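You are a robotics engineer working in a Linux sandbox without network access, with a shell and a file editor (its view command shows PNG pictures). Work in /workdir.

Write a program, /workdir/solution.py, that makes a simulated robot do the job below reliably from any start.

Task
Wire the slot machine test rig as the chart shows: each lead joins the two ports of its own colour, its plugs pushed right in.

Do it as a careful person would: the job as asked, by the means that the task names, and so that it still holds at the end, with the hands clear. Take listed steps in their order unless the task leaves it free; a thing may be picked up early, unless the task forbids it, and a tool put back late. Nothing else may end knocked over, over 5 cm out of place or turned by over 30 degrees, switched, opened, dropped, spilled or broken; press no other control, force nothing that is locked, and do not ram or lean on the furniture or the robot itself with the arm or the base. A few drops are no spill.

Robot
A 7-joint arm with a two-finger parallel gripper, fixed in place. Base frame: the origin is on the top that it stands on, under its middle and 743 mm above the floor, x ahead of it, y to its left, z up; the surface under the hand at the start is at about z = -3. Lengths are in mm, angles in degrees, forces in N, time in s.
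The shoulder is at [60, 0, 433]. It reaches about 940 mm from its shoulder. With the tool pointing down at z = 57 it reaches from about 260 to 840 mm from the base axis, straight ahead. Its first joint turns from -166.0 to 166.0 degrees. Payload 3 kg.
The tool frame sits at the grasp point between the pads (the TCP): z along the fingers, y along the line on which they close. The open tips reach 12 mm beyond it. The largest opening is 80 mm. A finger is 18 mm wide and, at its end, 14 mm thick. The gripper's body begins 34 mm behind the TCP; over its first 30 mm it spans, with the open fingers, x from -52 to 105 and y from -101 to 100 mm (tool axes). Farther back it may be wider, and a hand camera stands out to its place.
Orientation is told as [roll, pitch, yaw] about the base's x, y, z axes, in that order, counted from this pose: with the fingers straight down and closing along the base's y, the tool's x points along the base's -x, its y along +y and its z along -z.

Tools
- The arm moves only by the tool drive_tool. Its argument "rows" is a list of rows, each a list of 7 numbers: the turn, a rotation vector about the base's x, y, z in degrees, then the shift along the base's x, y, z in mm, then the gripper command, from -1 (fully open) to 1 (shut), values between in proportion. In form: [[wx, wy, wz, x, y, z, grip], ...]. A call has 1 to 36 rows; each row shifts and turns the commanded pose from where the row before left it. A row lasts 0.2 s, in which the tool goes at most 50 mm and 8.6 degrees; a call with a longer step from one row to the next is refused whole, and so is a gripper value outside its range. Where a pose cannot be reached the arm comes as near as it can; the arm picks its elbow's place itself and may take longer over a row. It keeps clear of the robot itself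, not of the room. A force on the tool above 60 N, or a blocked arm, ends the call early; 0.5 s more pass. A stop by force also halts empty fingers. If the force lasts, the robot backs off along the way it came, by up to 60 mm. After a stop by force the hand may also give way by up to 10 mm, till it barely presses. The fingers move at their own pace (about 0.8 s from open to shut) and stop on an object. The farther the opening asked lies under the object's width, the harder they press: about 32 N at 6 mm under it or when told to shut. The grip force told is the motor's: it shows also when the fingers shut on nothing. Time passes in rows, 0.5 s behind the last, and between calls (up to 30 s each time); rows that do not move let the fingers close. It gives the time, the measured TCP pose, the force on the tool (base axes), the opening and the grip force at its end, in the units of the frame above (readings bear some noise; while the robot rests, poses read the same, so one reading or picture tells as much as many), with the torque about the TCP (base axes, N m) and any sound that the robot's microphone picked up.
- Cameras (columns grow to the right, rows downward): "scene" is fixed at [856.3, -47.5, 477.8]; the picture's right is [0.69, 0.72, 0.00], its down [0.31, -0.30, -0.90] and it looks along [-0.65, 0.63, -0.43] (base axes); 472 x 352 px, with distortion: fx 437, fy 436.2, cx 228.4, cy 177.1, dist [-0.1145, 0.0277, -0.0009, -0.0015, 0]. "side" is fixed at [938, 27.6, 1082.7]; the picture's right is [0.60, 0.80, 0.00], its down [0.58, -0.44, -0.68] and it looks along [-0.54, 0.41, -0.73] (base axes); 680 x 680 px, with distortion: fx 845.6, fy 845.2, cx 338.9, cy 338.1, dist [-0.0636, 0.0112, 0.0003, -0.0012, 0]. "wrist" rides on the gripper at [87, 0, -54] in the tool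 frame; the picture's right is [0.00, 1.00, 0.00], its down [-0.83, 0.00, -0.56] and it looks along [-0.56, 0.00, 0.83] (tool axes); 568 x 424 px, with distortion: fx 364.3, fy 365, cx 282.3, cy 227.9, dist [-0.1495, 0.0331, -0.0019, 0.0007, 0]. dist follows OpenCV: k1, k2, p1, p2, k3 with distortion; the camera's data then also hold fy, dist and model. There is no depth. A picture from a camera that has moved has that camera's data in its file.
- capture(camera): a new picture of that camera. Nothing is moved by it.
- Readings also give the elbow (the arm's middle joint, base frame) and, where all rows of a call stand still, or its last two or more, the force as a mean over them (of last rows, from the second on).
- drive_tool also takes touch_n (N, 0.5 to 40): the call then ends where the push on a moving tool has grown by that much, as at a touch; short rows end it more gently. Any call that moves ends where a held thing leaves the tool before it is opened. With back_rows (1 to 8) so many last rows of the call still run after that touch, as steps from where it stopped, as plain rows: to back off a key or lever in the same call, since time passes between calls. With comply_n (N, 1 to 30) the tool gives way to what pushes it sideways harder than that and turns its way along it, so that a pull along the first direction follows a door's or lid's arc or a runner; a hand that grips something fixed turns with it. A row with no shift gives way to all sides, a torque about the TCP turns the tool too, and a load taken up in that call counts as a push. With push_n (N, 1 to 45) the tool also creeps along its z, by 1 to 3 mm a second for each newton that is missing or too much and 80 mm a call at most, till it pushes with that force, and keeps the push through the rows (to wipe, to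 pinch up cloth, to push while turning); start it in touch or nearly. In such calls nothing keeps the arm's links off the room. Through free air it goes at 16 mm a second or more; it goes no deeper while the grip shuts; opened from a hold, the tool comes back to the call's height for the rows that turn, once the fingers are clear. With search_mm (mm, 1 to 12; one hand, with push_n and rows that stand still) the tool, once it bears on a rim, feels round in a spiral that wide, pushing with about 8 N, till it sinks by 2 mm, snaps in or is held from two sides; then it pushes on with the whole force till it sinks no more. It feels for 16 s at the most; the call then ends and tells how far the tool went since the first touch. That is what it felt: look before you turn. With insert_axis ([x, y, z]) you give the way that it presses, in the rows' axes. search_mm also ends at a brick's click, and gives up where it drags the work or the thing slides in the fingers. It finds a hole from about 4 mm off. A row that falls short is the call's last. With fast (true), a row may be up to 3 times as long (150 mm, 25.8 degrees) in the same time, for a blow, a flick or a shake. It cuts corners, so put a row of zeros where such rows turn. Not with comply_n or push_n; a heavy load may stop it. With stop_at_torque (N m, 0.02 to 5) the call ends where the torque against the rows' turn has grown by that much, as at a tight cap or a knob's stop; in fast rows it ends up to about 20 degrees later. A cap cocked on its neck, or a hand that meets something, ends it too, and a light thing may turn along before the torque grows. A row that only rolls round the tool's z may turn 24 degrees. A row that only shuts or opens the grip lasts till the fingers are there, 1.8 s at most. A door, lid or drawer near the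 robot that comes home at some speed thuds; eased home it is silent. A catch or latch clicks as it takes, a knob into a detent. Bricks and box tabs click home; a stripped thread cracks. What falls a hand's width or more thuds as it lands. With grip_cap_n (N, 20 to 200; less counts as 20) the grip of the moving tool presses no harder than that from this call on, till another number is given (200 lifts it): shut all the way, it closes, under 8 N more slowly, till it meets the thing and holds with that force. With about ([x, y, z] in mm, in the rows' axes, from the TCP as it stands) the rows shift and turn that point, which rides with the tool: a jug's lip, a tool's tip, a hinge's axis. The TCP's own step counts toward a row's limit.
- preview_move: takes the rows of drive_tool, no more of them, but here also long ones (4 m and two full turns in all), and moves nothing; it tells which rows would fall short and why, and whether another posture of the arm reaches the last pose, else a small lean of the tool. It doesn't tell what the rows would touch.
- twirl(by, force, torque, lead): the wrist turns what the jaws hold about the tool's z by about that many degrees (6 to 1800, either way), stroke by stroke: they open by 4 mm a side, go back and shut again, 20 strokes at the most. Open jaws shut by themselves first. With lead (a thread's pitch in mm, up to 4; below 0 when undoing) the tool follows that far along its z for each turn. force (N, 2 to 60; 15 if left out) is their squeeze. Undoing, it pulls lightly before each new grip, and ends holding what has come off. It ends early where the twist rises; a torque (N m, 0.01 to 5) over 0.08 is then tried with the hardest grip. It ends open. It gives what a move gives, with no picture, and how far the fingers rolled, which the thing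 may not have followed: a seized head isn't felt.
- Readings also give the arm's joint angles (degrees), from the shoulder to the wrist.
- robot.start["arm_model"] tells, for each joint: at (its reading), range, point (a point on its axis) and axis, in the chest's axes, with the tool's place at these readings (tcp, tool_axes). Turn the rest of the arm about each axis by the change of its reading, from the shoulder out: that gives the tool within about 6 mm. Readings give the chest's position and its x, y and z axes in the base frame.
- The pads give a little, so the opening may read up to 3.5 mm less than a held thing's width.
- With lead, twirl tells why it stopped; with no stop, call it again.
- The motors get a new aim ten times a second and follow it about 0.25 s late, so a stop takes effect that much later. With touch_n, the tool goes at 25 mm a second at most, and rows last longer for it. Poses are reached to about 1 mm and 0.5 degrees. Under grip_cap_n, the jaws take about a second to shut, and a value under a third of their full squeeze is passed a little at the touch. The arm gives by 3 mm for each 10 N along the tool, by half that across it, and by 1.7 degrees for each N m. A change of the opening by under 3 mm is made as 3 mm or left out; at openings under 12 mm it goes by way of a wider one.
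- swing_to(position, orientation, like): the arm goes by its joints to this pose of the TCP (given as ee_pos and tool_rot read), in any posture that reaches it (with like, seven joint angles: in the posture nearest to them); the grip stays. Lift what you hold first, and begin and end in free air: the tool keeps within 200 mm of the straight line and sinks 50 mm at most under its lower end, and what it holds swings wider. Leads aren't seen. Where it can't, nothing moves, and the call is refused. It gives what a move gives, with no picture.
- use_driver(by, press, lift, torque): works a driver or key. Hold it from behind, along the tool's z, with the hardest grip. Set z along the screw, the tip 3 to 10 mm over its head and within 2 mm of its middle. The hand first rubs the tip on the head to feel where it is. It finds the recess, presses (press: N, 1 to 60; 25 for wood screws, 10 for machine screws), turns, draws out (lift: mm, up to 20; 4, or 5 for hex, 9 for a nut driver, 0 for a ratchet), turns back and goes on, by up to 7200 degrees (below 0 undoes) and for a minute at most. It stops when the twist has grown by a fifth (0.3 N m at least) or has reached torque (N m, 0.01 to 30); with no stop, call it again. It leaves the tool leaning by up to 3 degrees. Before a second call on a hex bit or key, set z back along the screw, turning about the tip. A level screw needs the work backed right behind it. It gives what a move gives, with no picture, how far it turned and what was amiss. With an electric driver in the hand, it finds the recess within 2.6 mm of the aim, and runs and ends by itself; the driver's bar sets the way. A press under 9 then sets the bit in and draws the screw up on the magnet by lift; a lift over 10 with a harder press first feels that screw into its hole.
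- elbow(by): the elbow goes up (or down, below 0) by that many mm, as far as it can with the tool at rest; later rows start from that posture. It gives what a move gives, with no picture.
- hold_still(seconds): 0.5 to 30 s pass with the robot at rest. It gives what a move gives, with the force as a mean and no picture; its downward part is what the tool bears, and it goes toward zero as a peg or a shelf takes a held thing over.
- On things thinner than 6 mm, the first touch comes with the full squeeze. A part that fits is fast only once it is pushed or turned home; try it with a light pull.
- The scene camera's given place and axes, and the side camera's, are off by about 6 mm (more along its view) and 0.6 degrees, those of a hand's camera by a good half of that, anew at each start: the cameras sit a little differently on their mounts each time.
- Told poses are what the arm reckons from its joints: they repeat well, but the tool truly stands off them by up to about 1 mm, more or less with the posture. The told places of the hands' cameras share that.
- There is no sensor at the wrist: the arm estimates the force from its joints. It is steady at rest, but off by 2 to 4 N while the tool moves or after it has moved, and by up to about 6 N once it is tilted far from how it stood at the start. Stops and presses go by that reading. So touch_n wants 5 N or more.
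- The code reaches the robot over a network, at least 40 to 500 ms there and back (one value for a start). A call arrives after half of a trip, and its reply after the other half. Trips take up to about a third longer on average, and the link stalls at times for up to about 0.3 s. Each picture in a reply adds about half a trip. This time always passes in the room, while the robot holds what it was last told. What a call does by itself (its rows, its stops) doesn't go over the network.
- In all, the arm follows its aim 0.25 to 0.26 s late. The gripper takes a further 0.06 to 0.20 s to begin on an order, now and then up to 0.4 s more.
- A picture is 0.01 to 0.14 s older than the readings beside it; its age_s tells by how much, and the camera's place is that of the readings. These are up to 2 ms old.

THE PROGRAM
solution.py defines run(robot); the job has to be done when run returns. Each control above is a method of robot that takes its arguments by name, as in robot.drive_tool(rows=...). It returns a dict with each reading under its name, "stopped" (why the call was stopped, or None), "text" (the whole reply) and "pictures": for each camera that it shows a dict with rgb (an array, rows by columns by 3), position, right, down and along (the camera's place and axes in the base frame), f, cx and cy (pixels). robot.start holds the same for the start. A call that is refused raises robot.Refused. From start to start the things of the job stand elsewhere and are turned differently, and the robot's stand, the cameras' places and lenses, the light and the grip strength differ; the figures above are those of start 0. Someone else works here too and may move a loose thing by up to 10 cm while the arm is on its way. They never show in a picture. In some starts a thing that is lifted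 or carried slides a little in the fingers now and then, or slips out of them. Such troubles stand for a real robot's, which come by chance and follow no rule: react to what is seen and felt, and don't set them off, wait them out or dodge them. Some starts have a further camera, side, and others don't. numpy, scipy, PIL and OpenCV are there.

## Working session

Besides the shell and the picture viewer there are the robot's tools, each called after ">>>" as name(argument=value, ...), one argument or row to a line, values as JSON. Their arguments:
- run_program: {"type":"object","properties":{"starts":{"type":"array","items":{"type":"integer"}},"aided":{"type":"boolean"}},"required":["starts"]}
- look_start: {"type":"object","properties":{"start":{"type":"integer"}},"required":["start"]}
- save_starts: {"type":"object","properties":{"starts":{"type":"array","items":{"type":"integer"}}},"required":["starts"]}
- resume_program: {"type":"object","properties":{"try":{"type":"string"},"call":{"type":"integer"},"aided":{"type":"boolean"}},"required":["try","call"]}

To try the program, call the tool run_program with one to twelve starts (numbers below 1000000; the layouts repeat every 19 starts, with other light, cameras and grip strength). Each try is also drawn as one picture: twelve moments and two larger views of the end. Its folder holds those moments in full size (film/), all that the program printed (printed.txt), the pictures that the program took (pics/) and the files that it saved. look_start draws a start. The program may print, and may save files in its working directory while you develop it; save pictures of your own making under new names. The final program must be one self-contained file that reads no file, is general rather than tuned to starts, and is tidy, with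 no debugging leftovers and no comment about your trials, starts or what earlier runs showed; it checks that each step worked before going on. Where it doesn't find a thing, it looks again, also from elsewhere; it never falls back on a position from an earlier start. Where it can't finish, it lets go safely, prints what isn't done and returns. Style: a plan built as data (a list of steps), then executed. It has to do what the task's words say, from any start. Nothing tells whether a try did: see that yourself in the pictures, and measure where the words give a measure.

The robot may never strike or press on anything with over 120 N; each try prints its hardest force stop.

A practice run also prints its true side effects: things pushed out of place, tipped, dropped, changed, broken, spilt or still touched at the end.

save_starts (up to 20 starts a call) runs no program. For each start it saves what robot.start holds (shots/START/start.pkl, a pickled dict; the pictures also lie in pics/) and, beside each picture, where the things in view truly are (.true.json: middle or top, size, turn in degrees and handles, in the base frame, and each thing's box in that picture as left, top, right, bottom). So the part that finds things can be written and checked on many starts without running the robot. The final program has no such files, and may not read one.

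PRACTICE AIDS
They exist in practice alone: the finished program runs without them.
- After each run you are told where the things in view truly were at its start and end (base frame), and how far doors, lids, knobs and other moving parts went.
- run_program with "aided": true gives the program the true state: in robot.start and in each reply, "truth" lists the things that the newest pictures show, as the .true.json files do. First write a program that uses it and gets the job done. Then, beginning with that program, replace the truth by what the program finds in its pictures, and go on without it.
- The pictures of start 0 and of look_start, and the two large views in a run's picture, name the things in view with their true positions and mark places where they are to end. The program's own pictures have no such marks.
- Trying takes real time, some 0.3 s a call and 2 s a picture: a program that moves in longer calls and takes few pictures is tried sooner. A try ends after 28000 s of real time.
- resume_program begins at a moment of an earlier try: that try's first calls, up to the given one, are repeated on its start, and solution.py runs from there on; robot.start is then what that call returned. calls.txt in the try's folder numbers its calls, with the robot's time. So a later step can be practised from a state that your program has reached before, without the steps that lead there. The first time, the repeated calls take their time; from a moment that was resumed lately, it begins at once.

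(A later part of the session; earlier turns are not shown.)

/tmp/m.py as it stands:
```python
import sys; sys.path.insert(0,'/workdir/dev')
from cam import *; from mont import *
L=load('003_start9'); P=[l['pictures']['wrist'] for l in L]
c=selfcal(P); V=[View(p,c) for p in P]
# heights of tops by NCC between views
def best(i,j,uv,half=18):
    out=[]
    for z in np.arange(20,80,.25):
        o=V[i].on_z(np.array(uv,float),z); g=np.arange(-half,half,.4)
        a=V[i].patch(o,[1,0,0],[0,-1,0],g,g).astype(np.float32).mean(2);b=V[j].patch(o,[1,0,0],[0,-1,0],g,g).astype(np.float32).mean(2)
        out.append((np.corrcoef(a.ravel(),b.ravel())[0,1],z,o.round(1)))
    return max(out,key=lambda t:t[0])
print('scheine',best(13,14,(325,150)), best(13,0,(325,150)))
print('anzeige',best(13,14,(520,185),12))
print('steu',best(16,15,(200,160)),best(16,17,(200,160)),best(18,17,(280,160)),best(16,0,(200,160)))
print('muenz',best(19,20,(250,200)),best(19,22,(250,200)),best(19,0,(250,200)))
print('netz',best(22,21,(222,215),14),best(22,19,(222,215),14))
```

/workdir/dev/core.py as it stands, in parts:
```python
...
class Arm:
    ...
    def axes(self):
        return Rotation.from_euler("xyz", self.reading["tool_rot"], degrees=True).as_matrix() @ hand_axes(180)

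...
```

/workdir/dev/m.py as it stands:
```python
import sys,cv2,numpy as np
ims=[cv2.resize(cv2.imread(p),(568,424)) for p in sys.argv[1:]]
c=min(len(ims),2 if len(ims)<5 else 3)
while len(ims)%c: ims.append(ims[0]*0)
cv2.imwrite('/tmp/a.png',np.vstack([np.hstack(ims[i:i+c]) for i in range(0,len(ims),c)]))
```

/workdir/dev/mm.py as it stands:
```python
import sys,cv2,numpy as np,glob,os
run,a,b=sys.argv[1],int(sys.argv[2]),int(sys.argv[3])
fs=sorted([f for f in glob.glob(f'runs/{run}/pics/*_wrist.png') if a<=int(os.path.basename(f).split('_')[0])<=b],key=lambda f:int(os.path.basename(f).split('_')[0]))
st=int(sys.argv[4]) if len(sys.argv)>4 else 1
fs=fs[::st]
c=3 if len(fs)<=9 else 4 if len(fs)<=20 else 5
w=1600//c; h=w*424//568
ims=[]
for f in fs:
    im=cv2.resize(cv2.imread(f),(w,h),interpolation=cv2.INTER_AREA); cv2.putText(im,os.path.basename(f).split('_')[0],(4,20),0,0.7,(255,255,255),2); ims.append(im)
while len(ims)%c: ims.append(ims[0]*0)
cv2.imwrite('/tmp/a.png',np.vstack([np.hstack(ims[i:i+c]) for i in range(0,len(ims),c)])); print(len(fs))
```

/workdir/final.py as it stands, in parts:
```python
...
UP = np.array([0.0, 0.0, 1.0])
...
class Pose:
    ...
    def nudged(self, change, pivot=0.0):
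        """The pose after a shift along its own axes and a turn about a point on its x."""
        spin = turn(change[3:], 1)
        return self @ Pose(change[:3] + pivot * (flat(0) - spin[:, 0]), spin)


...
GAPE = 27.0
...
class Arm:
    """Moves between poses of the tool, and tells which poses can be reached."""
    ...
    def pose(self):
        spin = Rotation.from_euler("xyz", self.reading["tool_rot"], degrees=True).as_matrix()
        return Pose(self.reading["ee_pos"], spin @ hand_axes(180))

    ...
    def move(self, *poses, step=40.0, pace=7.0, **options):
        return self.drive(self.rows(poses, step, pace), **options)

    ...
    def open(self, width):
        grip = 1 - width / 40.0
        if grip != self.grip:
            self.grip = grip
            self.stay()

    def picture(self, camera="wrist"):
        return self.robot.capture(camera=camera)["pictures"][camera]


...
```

View /tmp/a.png

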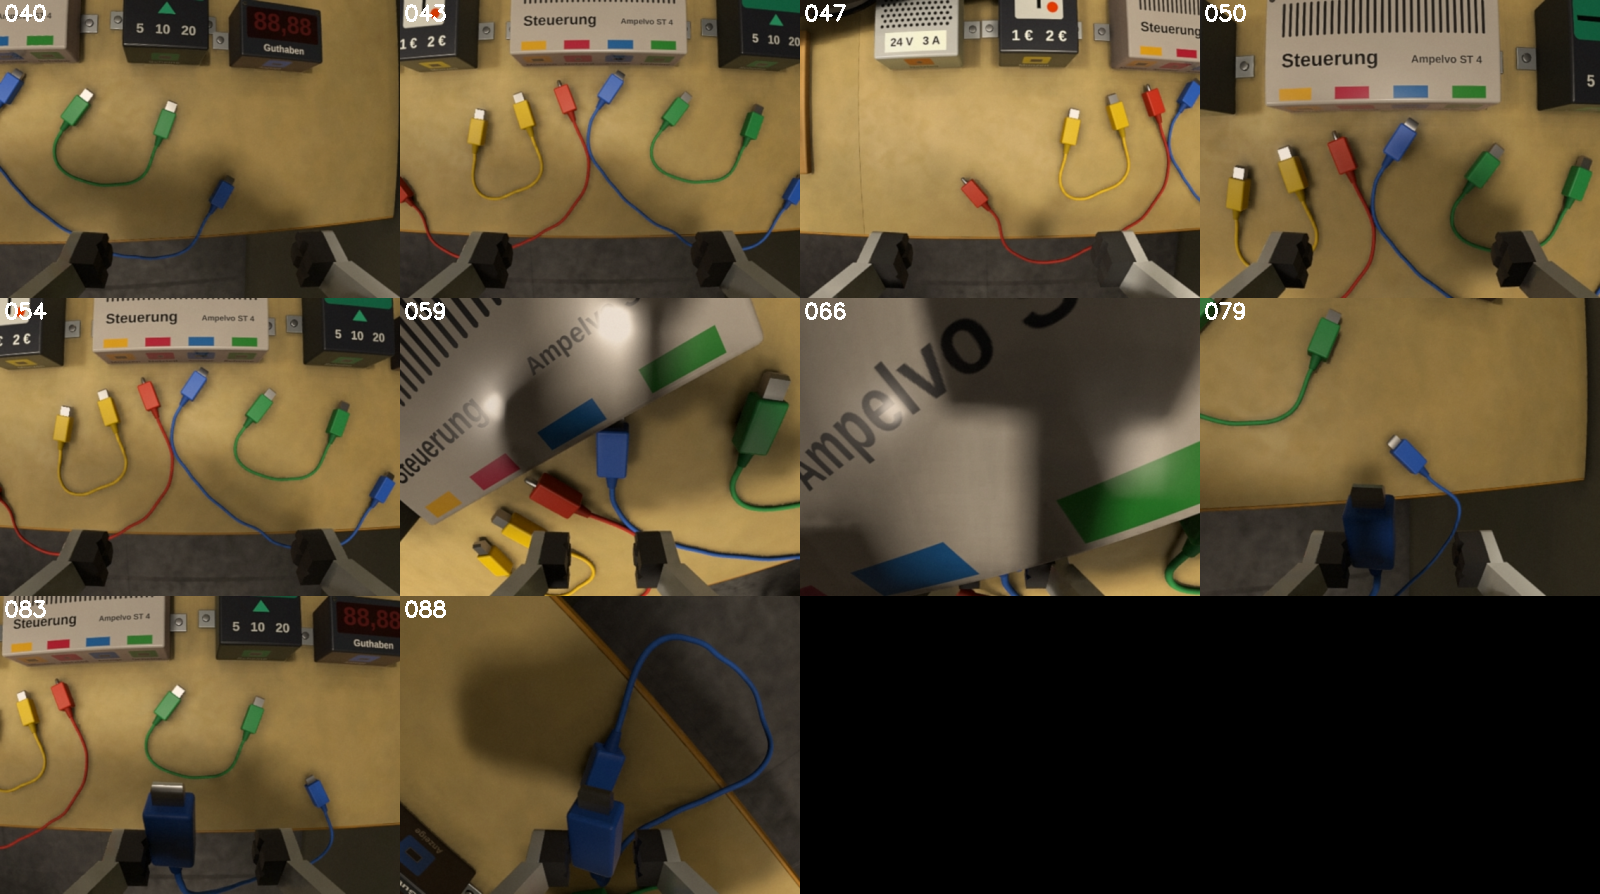

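```bash
cd /workdir && ls runs/047_start190013/pics/*wrist.png | sed 's/.*pics.//; s/_wrist.png//' | sort -n | tr '\n' ' '; python3 dev/mm.py 047_start190013 89 420
```

```text
000 003 008 011 015 018 022 025 029 032 036 040 043 047 050 054 059 066 079 083 088 241 244 248 251 255 258 263 276 288 292 296 303 314 317 337 340 344 364 367 370 389 392 395 413 416 420 441 444 447 466 470 475 478 504 507 511 516 519 545 548 552 557 560 587 590 594 598 601 629 632 637 641 644 666 669 672 675 679 683 686 716 719 723 728 731 756 759 770 788 791 850 853 865 883 886 933 936 948 965 968 1022 1025 1028 1031 1034 1037 1064 1067 1070 1073 1087 1090 1101 1122 1125 1184 1187 1199 1218 1221 1274 1277 1280 1283 1286 1289 1320 1323 1326 1329 1343 1346 1358 1378 1381 1434 1437 1449 1462 1465 1518 1521 1524 1527 1530 1533 1559 1562 1565 26
```

View /tmp/a.png

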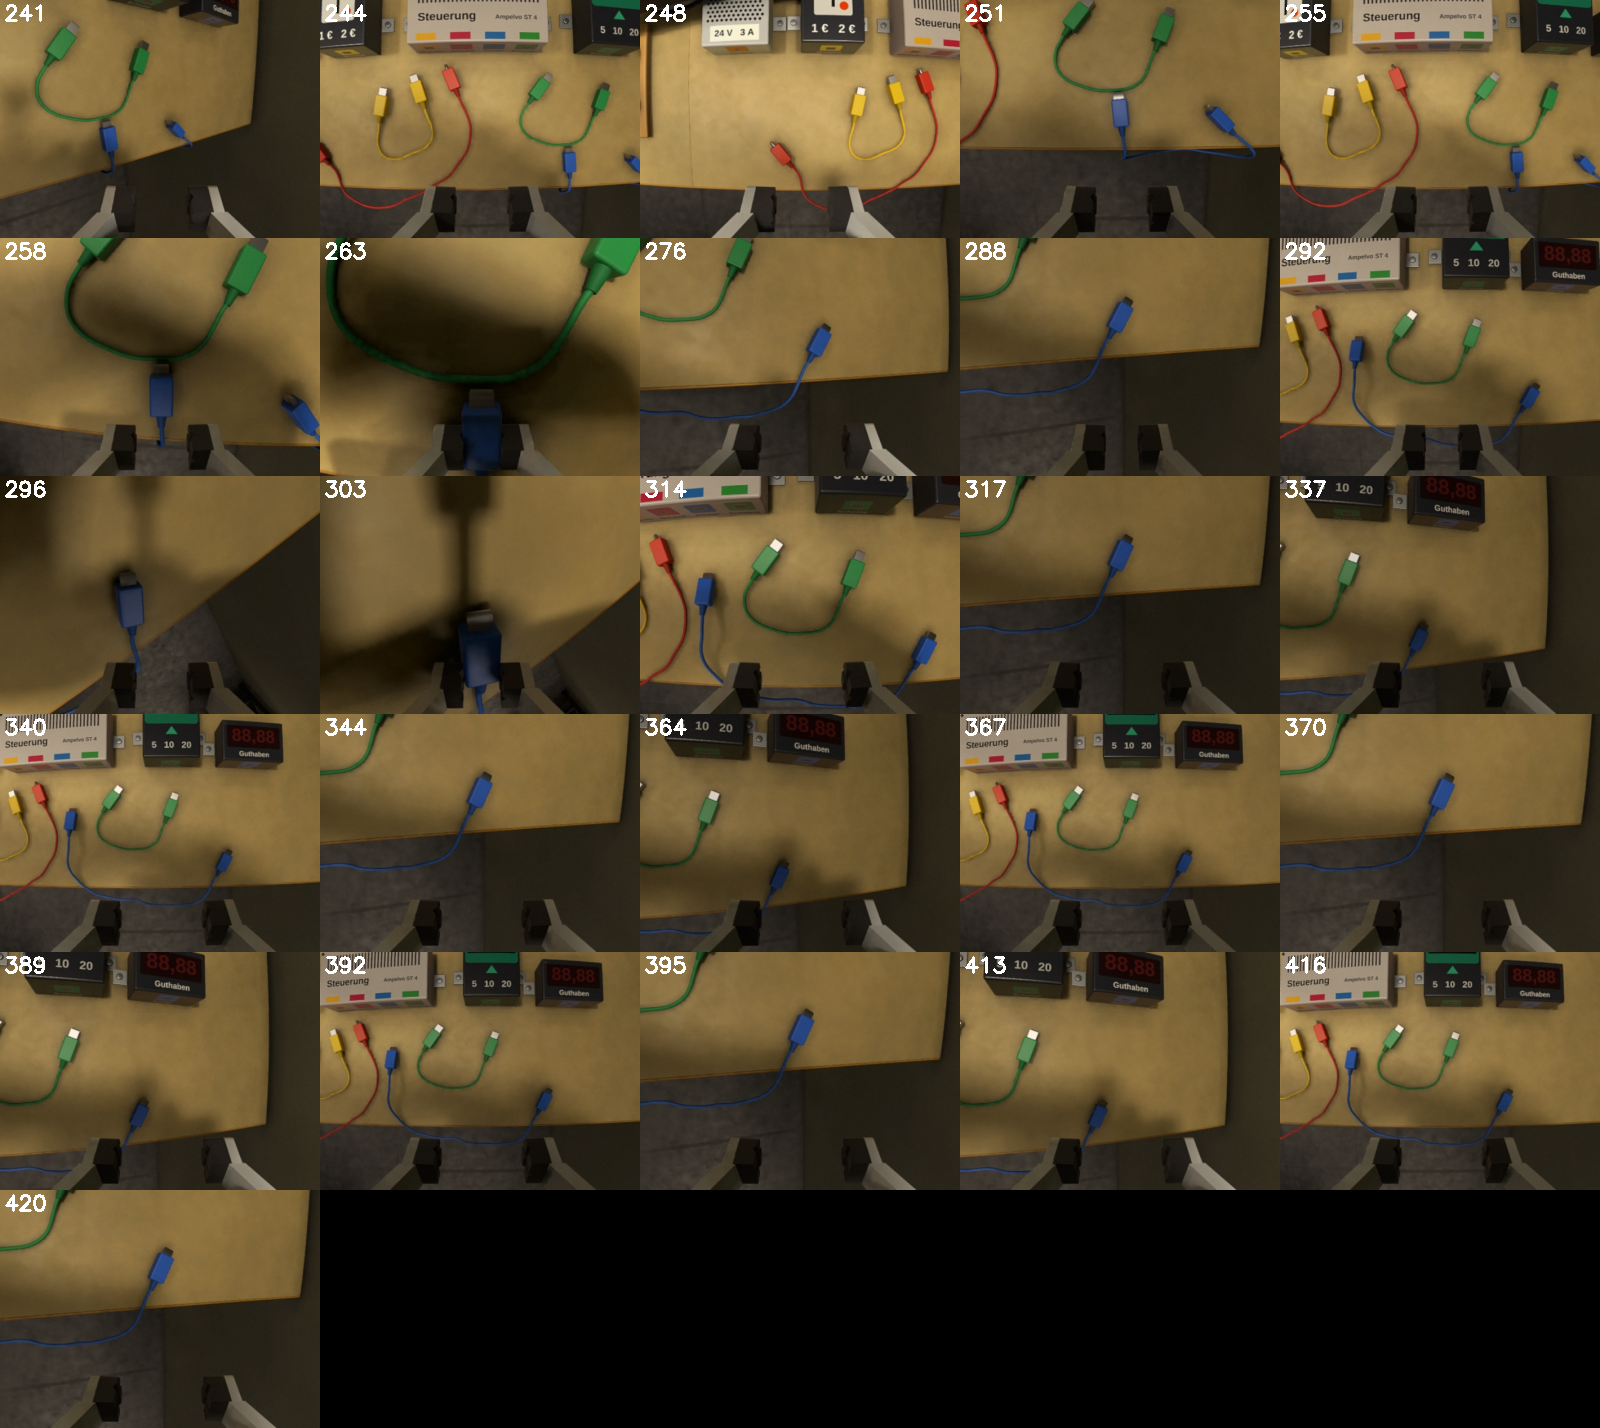

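```bash
cd /workdir && cat dev/mkres.py; sed -n 80,120p dev/trace.py; cat final.py > solution.py; cat >> solution.py <<'E'

def run(robot):
    arm = Arm(robot); arm.grip = 1.0
    def show(tag):
        print(tag, arm.pose.pos.round(1), arm.reading["tool_rot"], arm.width, arm.reading["gripper_force"], arm.force)
        cv2.imwrite(f"x_{tag}.png", arm.picture()["rgb"][..., ::-1])
    show("0")
    arm.open(max(GAPE, arm.width + 7)); show("1")
    arm.move(arm.pose + 10 * UP, step=5, touch_n=20); show("2")
    arm.open(44); show("3")
    arm.move(arm.pose + 55 * UP, step=5, touch_n=20); show("4")
    cv2.imwrite("x_5.png", arm.picture("scene")["rgb"][..., ::-1])
E
```

```text
import pickle,sys
log,state=pickle.load(open(f'/workdir/runs/{sys.argv[1]}/log.pkl','rb'))
src=open('/workdir/final.py').read()
src+='''

def run(robot):
    job=Job(robot); arm=job.arm
    state=np.array(%r)
    job.rig=rig=Rig(state[6:9],state[9]); rig.state=state
    J=lambda s: print(s, rig.local(arm.pose.pos).round(1), np.round(arm.force@rig.frame.axes), arm.width, arm.reading["stopped"], arm.reading.get("heard"))
''' % (state.tolist(),) + ''.join('    '+l for l in sys.stdin)
open('/workdir/solution.py','w').write(src)
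_run = run
def run(robot):
    r = _Rec(robot); t0 = _time.process_time()
    try: _run(r)
    except Exception: _note(_tb.format_exc()); print("CRASH", _tb.format_exc()[-300:])
    finally:
        _note("cpu %.0f" % (_time.process_time() - t0), "grip", max(x[2].get("gripper_force", 0) for x in r.log))
        _pk.dump((r.log, _J[0].rig.state if _J[0] and _J[0].rig else None), open("log.pkl", "wb"))
```

>>> resume_program(
  try="047_start190013",
  call=58,
)

```text
start 190013: the program ran to its end; ended at 93 s after 10 calls; force stops 0; side effects: rig blue lead a is still touched; picture: runs/052_start190013/film.png
truly, at the start (base frame, mm): red lead middle [449.0, 291.0, -3.0]; red plug middle [308.0, 393.0, 3.0], turned 101.0 degrees; red plug middle [386.0, 137.0, 3.0], turned 120.0 degrees; yellow lead middle [391.0, 298.0, -1.0]; yellow plug middle [317.0, 337.0, 3.0], turned 99.0 degrees; yellow plug middle [326.0, 271.0, 3.0], turned 69.0 degrees; green lead middle [418.0, 543.0, -1.0]; green plug middle [344.0, 528.0, 3.0], turned 43.0 degrees; green plug middle [378.0, 631.0, 3.0], turned 60.0 degrees; blue lead middle [474.0, 514.0, -3.0]; blue plug middle [305.0, 449.0, 3.0], turned 47.0 degrees; blue plug middle [481.0, 687.0, 3.0], turned 50.0 degrees
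truly, at the end (base frame, mm): red lead middle [449.0, 291.0, -3.0]; red plug middle [308.0, 393.0, 3.0], turned 102.0 degrees; red plug middle [386.0, 137.0, 3.0], turned 120.0 degrees; yellow lead middle [391.0, 298.0, -1.0]; yellow plug middle [317.0, 337.0, 3.0], turned 99.0 degrees; yellow plug middle [326.0, 271.0, 3.0], turned 69.0 degrees; green lead middle [418.0, 543.0, -1.0]; green plug middle [344.0, 528.0, 3.0], turned 43.0 degrees; green plug middle [378.0, 631.0, 3.0], turned 60.0 degrees; blue lead middle [514.0, 540.0, 4.0]; blue plug middle [367.0, 436.0, 70.0], turned 81.0 degrees; blue plug middle [484.0, 692.0, 3.0], turned 73.0 degrees; wiring chart middle [-33.0, 463.0, 128.0], turned 90.0 degrees
truly, parts that move: white pizza box inner wall turns from 90 (shut) to 0 (open) degrees: 0 at the start, 0 to 0 on the way, 0 at the end
0 [371.6 448.8  16.6] [-5.8, -0.2, -9.5] 18.2 27.7 [-2.2  1.5  0.3]
1 [371.6 448.7  16.6] [-5.8, -0.2, -9.5] 27.2 0.0 [-2.1  1.4  0.3]
2 [371.5 448.8  26.1] [-5.8, -0.2, -9.5] 27.2 0.1 [ 0.4  1.4 -0.8]
3 [371.6 448.8  25.9] [-5.8, -0.2, -9.5] 44.2 0.1 [ 0.4  1.4 -0.7]
4 [371.5 449.2  81.2] [-5.8, -0.2, -9.5] 44.2 0.1 [-3.1  0.3 -0.9]
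```

```bash
cd /workdir && python3 dev/m.py runs/052_start190013/x_[0-5].png
```

```text
(no output)
```

View /tmp/a.png

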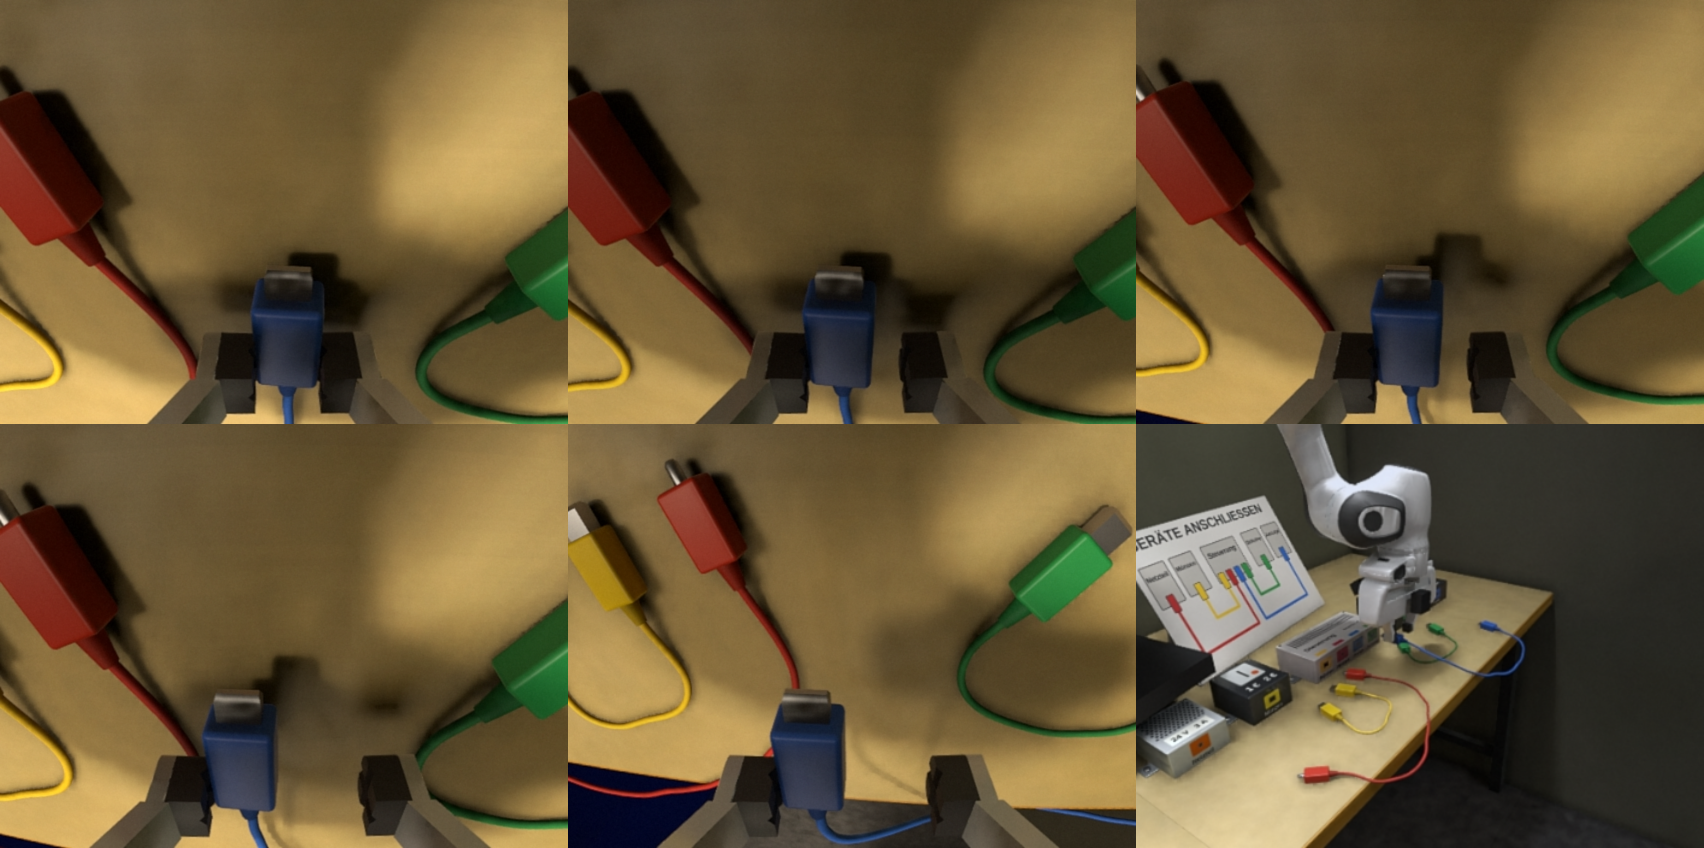

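```bash
cd /workdir && cat final.py > solution.py; cat >> solution.py <<'E'

def run(robot):
    arm = Arm(robot); arm.grip = 1.0
    def show(tag):
        print(tag, arm.pose.pos.round(1), arm.reading["tool_rot"], arm.width, arm.reading["gripper_force"], arm.force)
        cv2.imwrite(f"x_{tag}.png", arm.picture()["rgb"][..., ::-1])
    here = arm.pose
    arm.open(max(GAPE, arm.width + 7))
    arm.move(arm.pose + 10 * UP, step=5, touch_n=20)
    arm.open(44)
    arm.move(arm.pose + 55 * UP, step=5, touch_n=20); show("0")
    arm.open(27)
    arm.move(here, step=5, touch_n=8)
    arm.open(0); arm.open(27)
    arm.move(arm.pose + 30 * UP, step=5, touch_n=20); show("1")
    arm.move(here + -4 * UP, step=3, touch_n=8); show("2")
    arm.move(arm.pose + 30 * UP, step=5, touch_n=20); show("3")
    arm.move(here, step=3, touch_n=8)
    arm.move(here.nudged(np.r_[0, 0, 0, 0, 12, 0]), step=3, touch_n=8); show("4")
    arm.move(here + 30 * UP, step=5, touch_n=20); show("5")
E
```

```text
(no output)
```

>>> resume_program(
  try="047_start190013",
  call=58,
)

```text
start 190013: the program ran to its end; ended at 114 s after 20 calls; force stops 0; side effects: rig blue lead a is still touched; picture: runs/053_start190013/film.png
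truly, at the start (base frame, mm): red lead middle [449.0, 291.0, -3.0]; red plug middle [308.0, 393.0, 3.0], turned 101.0 degrees; red plug middle [386.0, 137.0, 3.0], turned 120.0 degrees; yellow lead middle [391.0, 298.0, -1.0]; yellow plug middle [317.0, 337.0, 3.0], turned 99.0 degrees; yellow plug middle [326.0, 271.0, 3.0], turned 69.0 degrees; green lead middle [418.0, 543.0, -1.0]; green plug middle [344.0, 528.0, 3.0], turned 43.0 degrees; green plug middle [378.0, 631.0, 3.0], turned 60.0 degrees; blue lead middle [474.0, 514.0, -3.0]; blue plug middle [305.0, 449.0, 3.0], turned 47.0 degrees; blue plug middle [481.0, 687.0, 3.0], turned 50.0 degrees
truly, at the end (base frame, mm): red lead middle [449.0, 291.0, -3.0]; red plug middle [308.0, 393.0, 3.0], turned 102.0 degrees; red plug middle [386.0, 137.0, 3.0], turned 120.0 degrees; yellow lead middle [391.0, 298.0, -1.0]; yellow plug middle [317.0, 337.0, 3.0], turned 99.0 degrees; yellow plug middle [326.0, 271.0, 3.0], turned 69.0 degrees; green lead middle [418.0, 543.0, -1.0]; green plug middle [344.0, 528.0, 3.0], turned 43.0 degrees; green plug middle [378.0, 631.0, 3.0], turned 60.0 degrees; blue lead middle [523.0, 545.0, -8.0]; blue plug middle [369.0, 444.0, 34.0], turned 80.0 degrees; blue plug middle [485.0, 692.0, 3.0], turned 75.0 degrees; wiring chart middle [-33.0, 463.0, 128.0], turned 90.0 degrees
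0 [371.2 449.3  81.7] [-5.8, -0.2, -9.5] 44.2 0.0 [-1.6  2.2 -2.2]
1 [371.5 449.1  46.1] [-5.8, -0.2, -9.5] 27.2 0.0 [-2.   0.5 -3.1]
2 [371.9 449.2  14.8] [-5.8, -0.2, -9.5] 27.2 0.3 [-2.4  0.2  1.7]
3 [371.7 449.3  44.7] [-5.8, -0.2, -9.5] 27.2 0.1 [-1.7  1.  -1.1]
4 [371.2 448.6  16.2] [-6.1, 11.7, -10.5] 27.2 0.3 [-1.   0.4  1.8]
5 [373.  448.5  46.9] [-5.7, 0.0, -9.4] 27.2 0.0 [-2.5  1.  -1.2]
```

```bash
cd /workdir && python3 dev/m.py runs/053_start190013/x_[0-5].png
```

```text
(no output)
```

View /tmp/a.png

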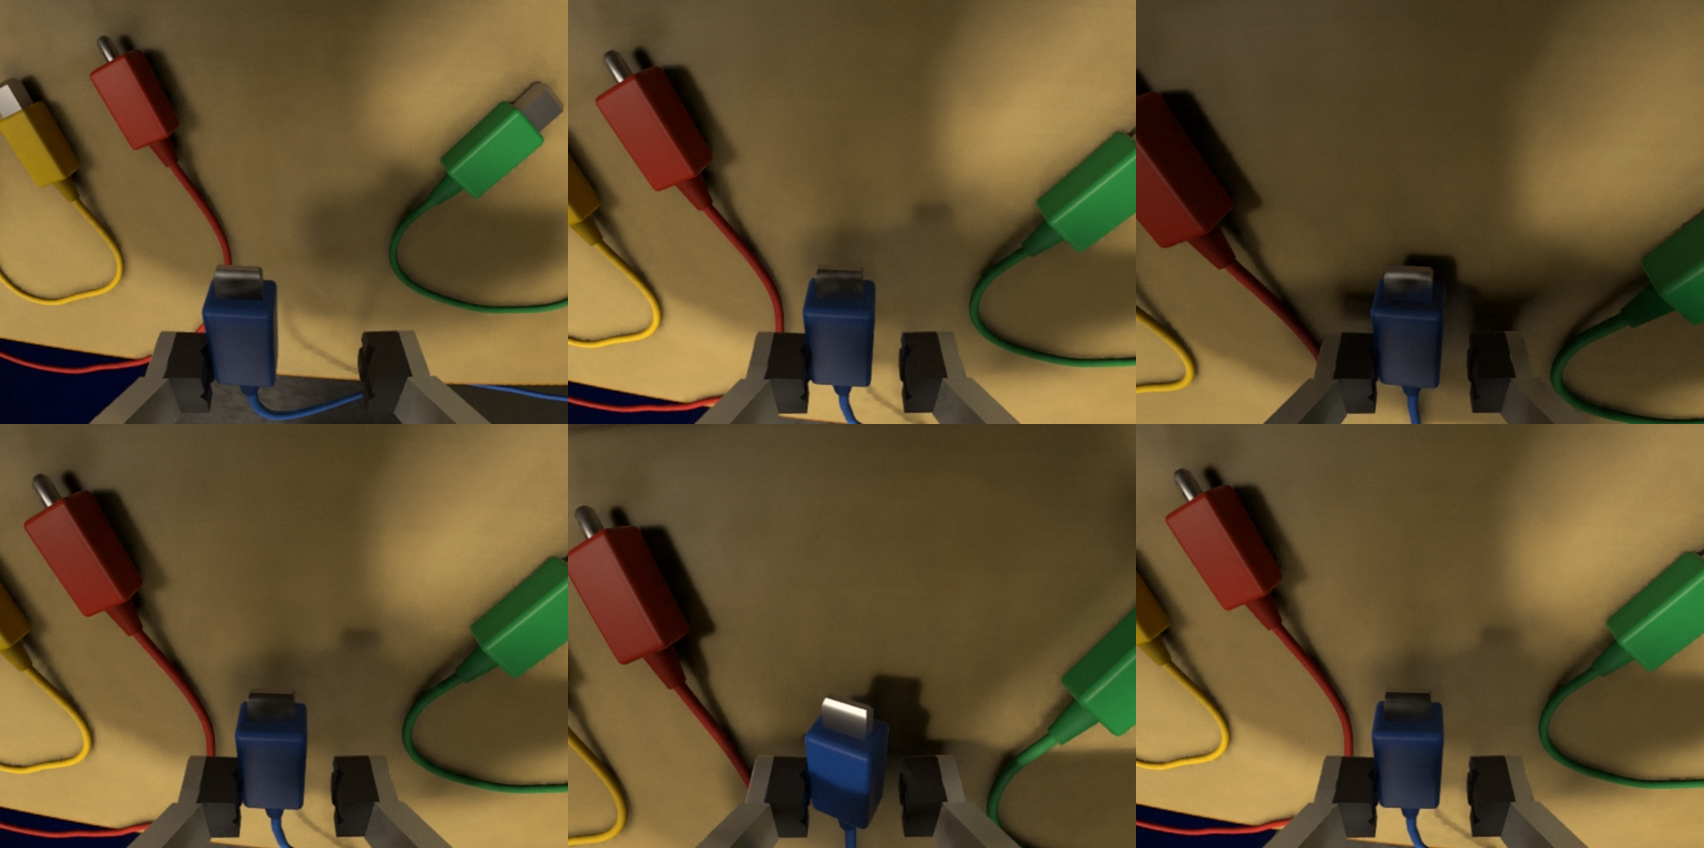

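```bash
cd /workdir && cat final.py > solution.py; cat >> solution.py <<'E'

def run(robot):
    arm = Arm(robot); arm.grip = 1.0
    def show(tag):
        print(tag, arm.pose.pos.round(1), arm.reading["tool_rot"], arm.width, arm.reading["gripper_force"], arm.force, arm.reading["stopped"])
        cv2.imwrite(f"x_{tag}.png", arm.picture()["rgb"][..., ::-1])
    here = arm.pose
    arm.open(max(GAPE, arm.width + 7))
    arm.move(arm.pose + 10 * UP, step=5, touch_n=20)
    arm.open(44)
    arm.move(arm.pose + 8 * UP, step=5, touch_n=20)
    y = here.axes[:, 1] * [1, 1, 0]
    arm.move(*[here + 18 * UP + k * y for k in (20, -20, 20, -20, 0)]); show("0")
    arm.move(here + 18 * UP); 
    arm.move(*[here + k * UP for k in (58, 18, 58, 18)]); show("1")
    tilt = here.nudged(np.r_[0, 0, 0, 0, -25, 0])
    arm.move(tilt + 25 * UP, touch_n=8)
    arm.move(tilt + 2 * UP, step=3, touch_n=8); show("2")
    arm.move(tilt + 30 * UP, step=5, touch_n=20); show("3")
    arm.move(tilt + 2 * UP, step=3, touch_n=8)
    arm.move(tilt + 2 * UP + -10 * y, step=3, touch_n=8); show("4")
    arm.move(here + 30 * UP, step=5, touch_n=20); show("5")
E
```

```text
(no output)
```

>>> resume_program(
  try="047_start190013",
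  call=58,
)

```text
start 190013: the program ran to its end; ended at 105 s after 19 calls; force stops 0; side effects: rig blue lead a is still touched; picture: runs/054_start190013/film.png
truly, at the start (base frame, mm): red lead middle [449.0, 291.0, -3.0]; red plug middle [308.0, 393.0, 3.0], turned 101.0 degrees; red plug middle [386.0, 137.0, 3.0], turned 120.0 degrees; yellow lead middle [391.0, 298.0, -1.0]; yellow plug middle [317.0, 337.0, 3.0], turned 99.0 degrees; yellow plug middle [326.0, 271.0, 3.0], turned 69.0 degrees; green lead middle [418.0, 543.0, -1.0]; green plug middle [344.0, 528.0, 3.0], turned 43.0 degrees; green plug middle [378.0, 631.0, 3.0], turned 60.0 degrees; blue lead middle [474.0, 514.0, -3.0]; blue plug middle [305.0, 449.0, 3.0], turned 47.0 degrees; blue plug middle [481.0, 687.0, 3.0], turned 50.0 degrees
truly, at the end (base frame, mm): red lead middle [449.0, 291.0, -3.0]; red plug middle [308.0, 393.0, 3.0], turned 102.0 degrees; red plug middle [386.0, 137.0, 3.0], turned 120.0 degrees; yellow lead middle [391.0, 298.0, -1.0]; yellow plug middle [317.0, 337.0, 3.0], turned 99.0 degrees; yellow plug middle [326.0, 271.0, 3.0], turned 69.0 degrees; green lead middle [418.0, 543.0, -1.0]; green plug middle [344.0, 528.0, 3.0], turned 43.0 degrees; green plug middle [378.0, 631.0, 3.0], turned 60.0 degrees; blue lead middle [521.0, 542.0, -7.0]; blue plug middle [367.0, 436.0, 34.0], turned 81.0 degrees; blue plug middle [485.0, 692.0, 3.0], turned 74.0 degrees; wiring chart middle [-33.0, 463.0, 128.0], turned 90.0 degrees
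0 [371.1 449.9  34.7] [-5.9, -0.1, -9.4] 44.2 0.1 [-0.6 -0.4 -0.5] None
1 [372.  448.8  34.7] [-5.7, -0.5, -9.5] 44.2 0.0 [-2.1  0.5 -0.5] None
2 [370.9 449.3  42.2] [-6.1, -23.5, -6.6] 44.2 0.1 [-2.  -1.4  1.6] stopped in row 2: the force on the tool changed by as much as was asked; the commanded pose now lies on the row's line, as far along as the tool got
3 [372.2 448.1  46.7] [-6.8, -25.7, -7.1] 44.2 0.0 [-1.7  0.8 -0.6] None
4 [372.2 448.   46. ] [-6.5, -25.4, -7.0] 44.2 0.0 [-2.3  0.  -0.9] stopped in row 3: the force on the tool changed by as much as was asked; the commanded pose now lies on the row's line, as far along as the tool got
5 [372.3 449.4  46. ] [-6.0, -0.7, -9.3] 44.2 0.0 [-3.7  0.3  0.5] None
```

```bash
cd /workdir && python3 dev/m.py runs/054_start190013/x_[0-5].png
```

```text
(no output)
```

View /tmp/a.png

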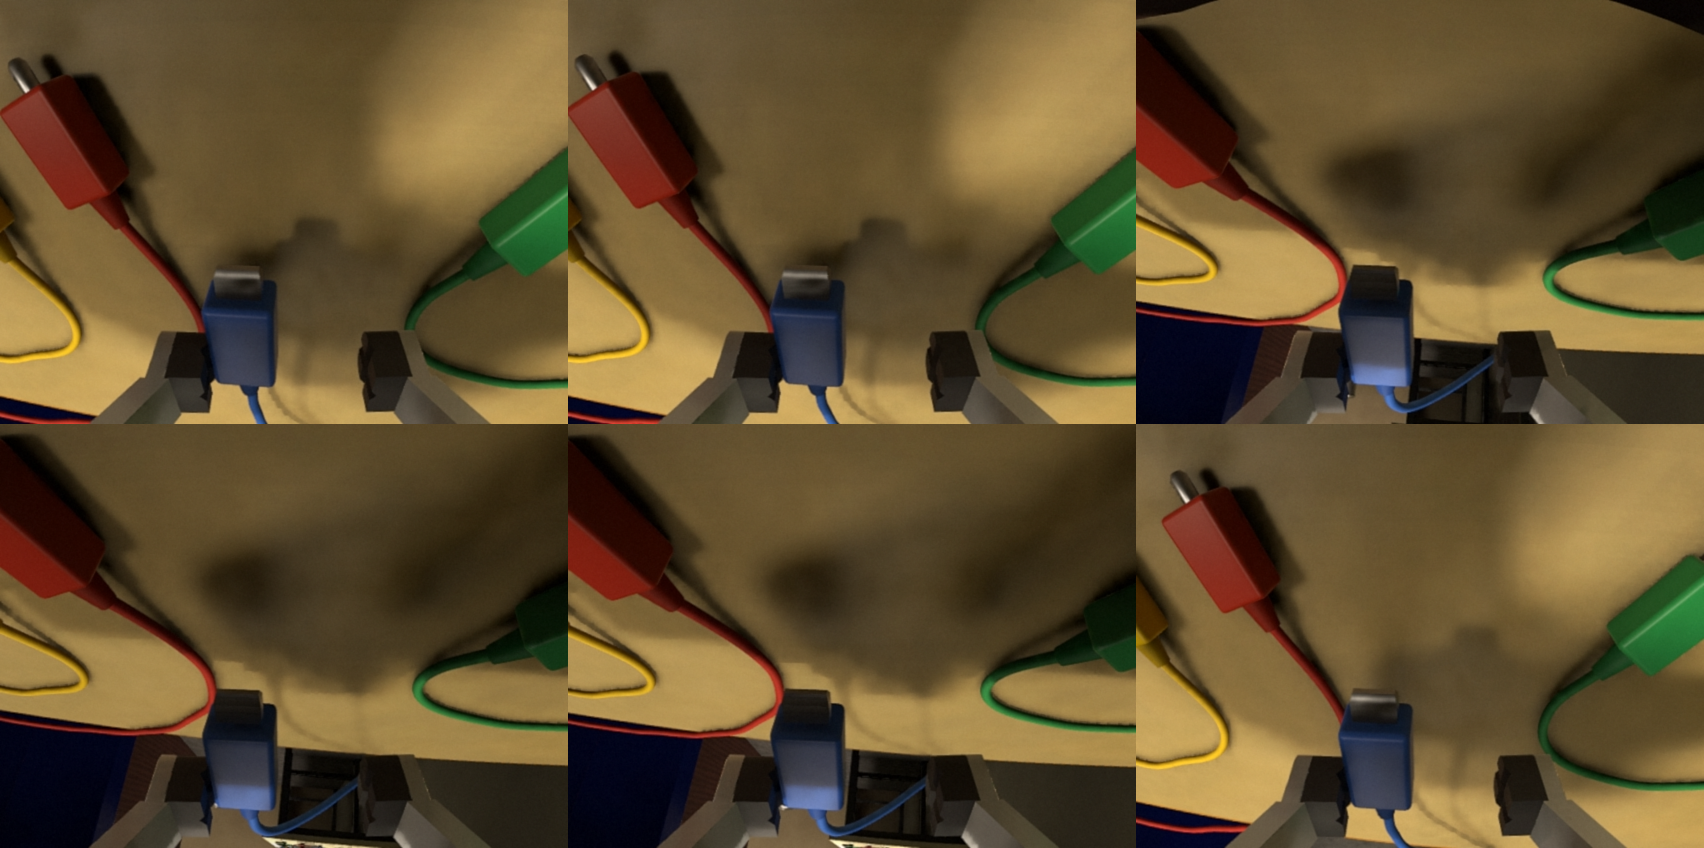

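```bash
cd /workdir && cat final.py > solution.py; cat >> solution.py <<'E'

def run(robot):
    arm = Arm(robot); arm.grip = 1.0
    def show(tag):
        print(tag, arm.pose.pos.round(1), arm.reading["tool_rot"], arm.width, arm.reading["gripper_force"], arm.force, arm.reading["stopped"])
        cv2.imwrite(f"x_{tag}.png", arm.picture()["rgb"][..., ::-1])
    here = arm.pose
    arm.open(max(GAPE, arm.width + 7))
    arm.move(arm.pose + 10 * UP, step=5, touch_n=20)
    arm.open(44)
    arm.move(here, step=5, touch_n=8)
    for k, a in enumerate((20, 30, 40, 50)):
        arm.move(here.nudged(np.r_[0, 0, 0, 0, a, 0]) + 2 * UP, touch_n=14, pace=4); show(k)
    arm.move(arm.pose + 30 * UP, step=5, touch_n=20); show("4")
    arm.move(here + 30 * UP, step=5, touch_n=20); show("5")
E
```

```text
(no output)
```

>>> resume_program(
  try="047_start190013",
  call=58,
)

```text
start 190013: the program ran to its end; ended at 102 s after 16 calls; force stops 0; side effects: none; picture: runs/055_start190013/film.png
truly, at the start (base frame, mm): red lead middle [449.0, 291.0, -3.0]; red plug middle [308.0, 393.0, 3.0], turned 101.0 degrees; red plug middle [386.0, 137.0, 3.0], turned 120.0 degrees; yellow lead middle [391.0, 298.0, -1.0]; yellow plug middle [317.0, 337.0, 3.0], turned 99.0 degrees; yellow plug middle [326.0, 271.0, 3.0], turned 69.0 degrees; green lead middle [418.0, 543.0, -1.0]; green plug middle [344.0, 528.0, 3.0], turned 43.0 degrees; green plug middle [378.0, 631.0, 3.0], turned 60.0 degrees; blue lead middle [474.0, 514.0, -3.0]; blue plug middle [305.0, 449.0, 3.0], turned 47.0 degrees; blue plug middle [481.0, 687.0, 3.0], turned 50.0 degrees
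truly, at the end (base frame, mm): red lead middle [449.0, 291.0, -3.0]; red plug middle [308.0, 393.0, 3.0], turned 102.0 degrees; red plug middle [386.0, 137.0, 3.0], turned 120.0 degrees; yellow lead middle [391.0, 298.0, -1.0]; yellow plug middle [317.0, 337.0, 3.0], turned 99.0 degrees; yellow plug middle [326.0, 271.0, 3.0], turned 69.0 degrees; green lead middle [418.0, 543.0, -1.0]; green plug middle [344.0, 528.0, 3.0], turned 43.0 degrees; green plug middle [378.0, 631.0, 3.0], turned 60.0 degrees; blue lead middle [521.0, 537.0, -9.0]; blue plug middle [373.0, 453.0, 3.0], turned 53.0 degrees; blue plug middle [484.0, 691.0, 3.0], turned 73.0 degrees; wiring chart middle [-33.0, 463.0, 128.0], turned 90.0 degrees
0 [370.7 449.2  18.2] [-6.4, 19.8, -11.7] 44.2 0.1 [ 0.2  1.7 -0.4] None
1 [371.7 449.2  17.6] [-6.5, 29.6, -12.8] 44.2 0.1 [-0.5  1.1  0.3] None
2 [371.5 449.1  18.6] [-7.2, 39.4, -13.7] 44.2 0.1 [-0.3  2.2  0.1] None
3 [371.6 448.8  19.9] [-9.2, 49.5, -16.6] 44.2 0.0 [-0.9  2.   1.4] None
4 [372.1 448.2  49.5] [-9.2, 49.5, -16.6] 44.2 0.0 [-0.5  1.1 -1.4] None
5 [371.2 449.4  45.9] [-5.6, -0.2, -9.5] 44.2 0.1 [-1.3  1.7  1. ] None
```

```bash
cd /workdir && python3 dev/m.py runs/055_start190013/x_[0-5].png
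```

```text
(no output)
```

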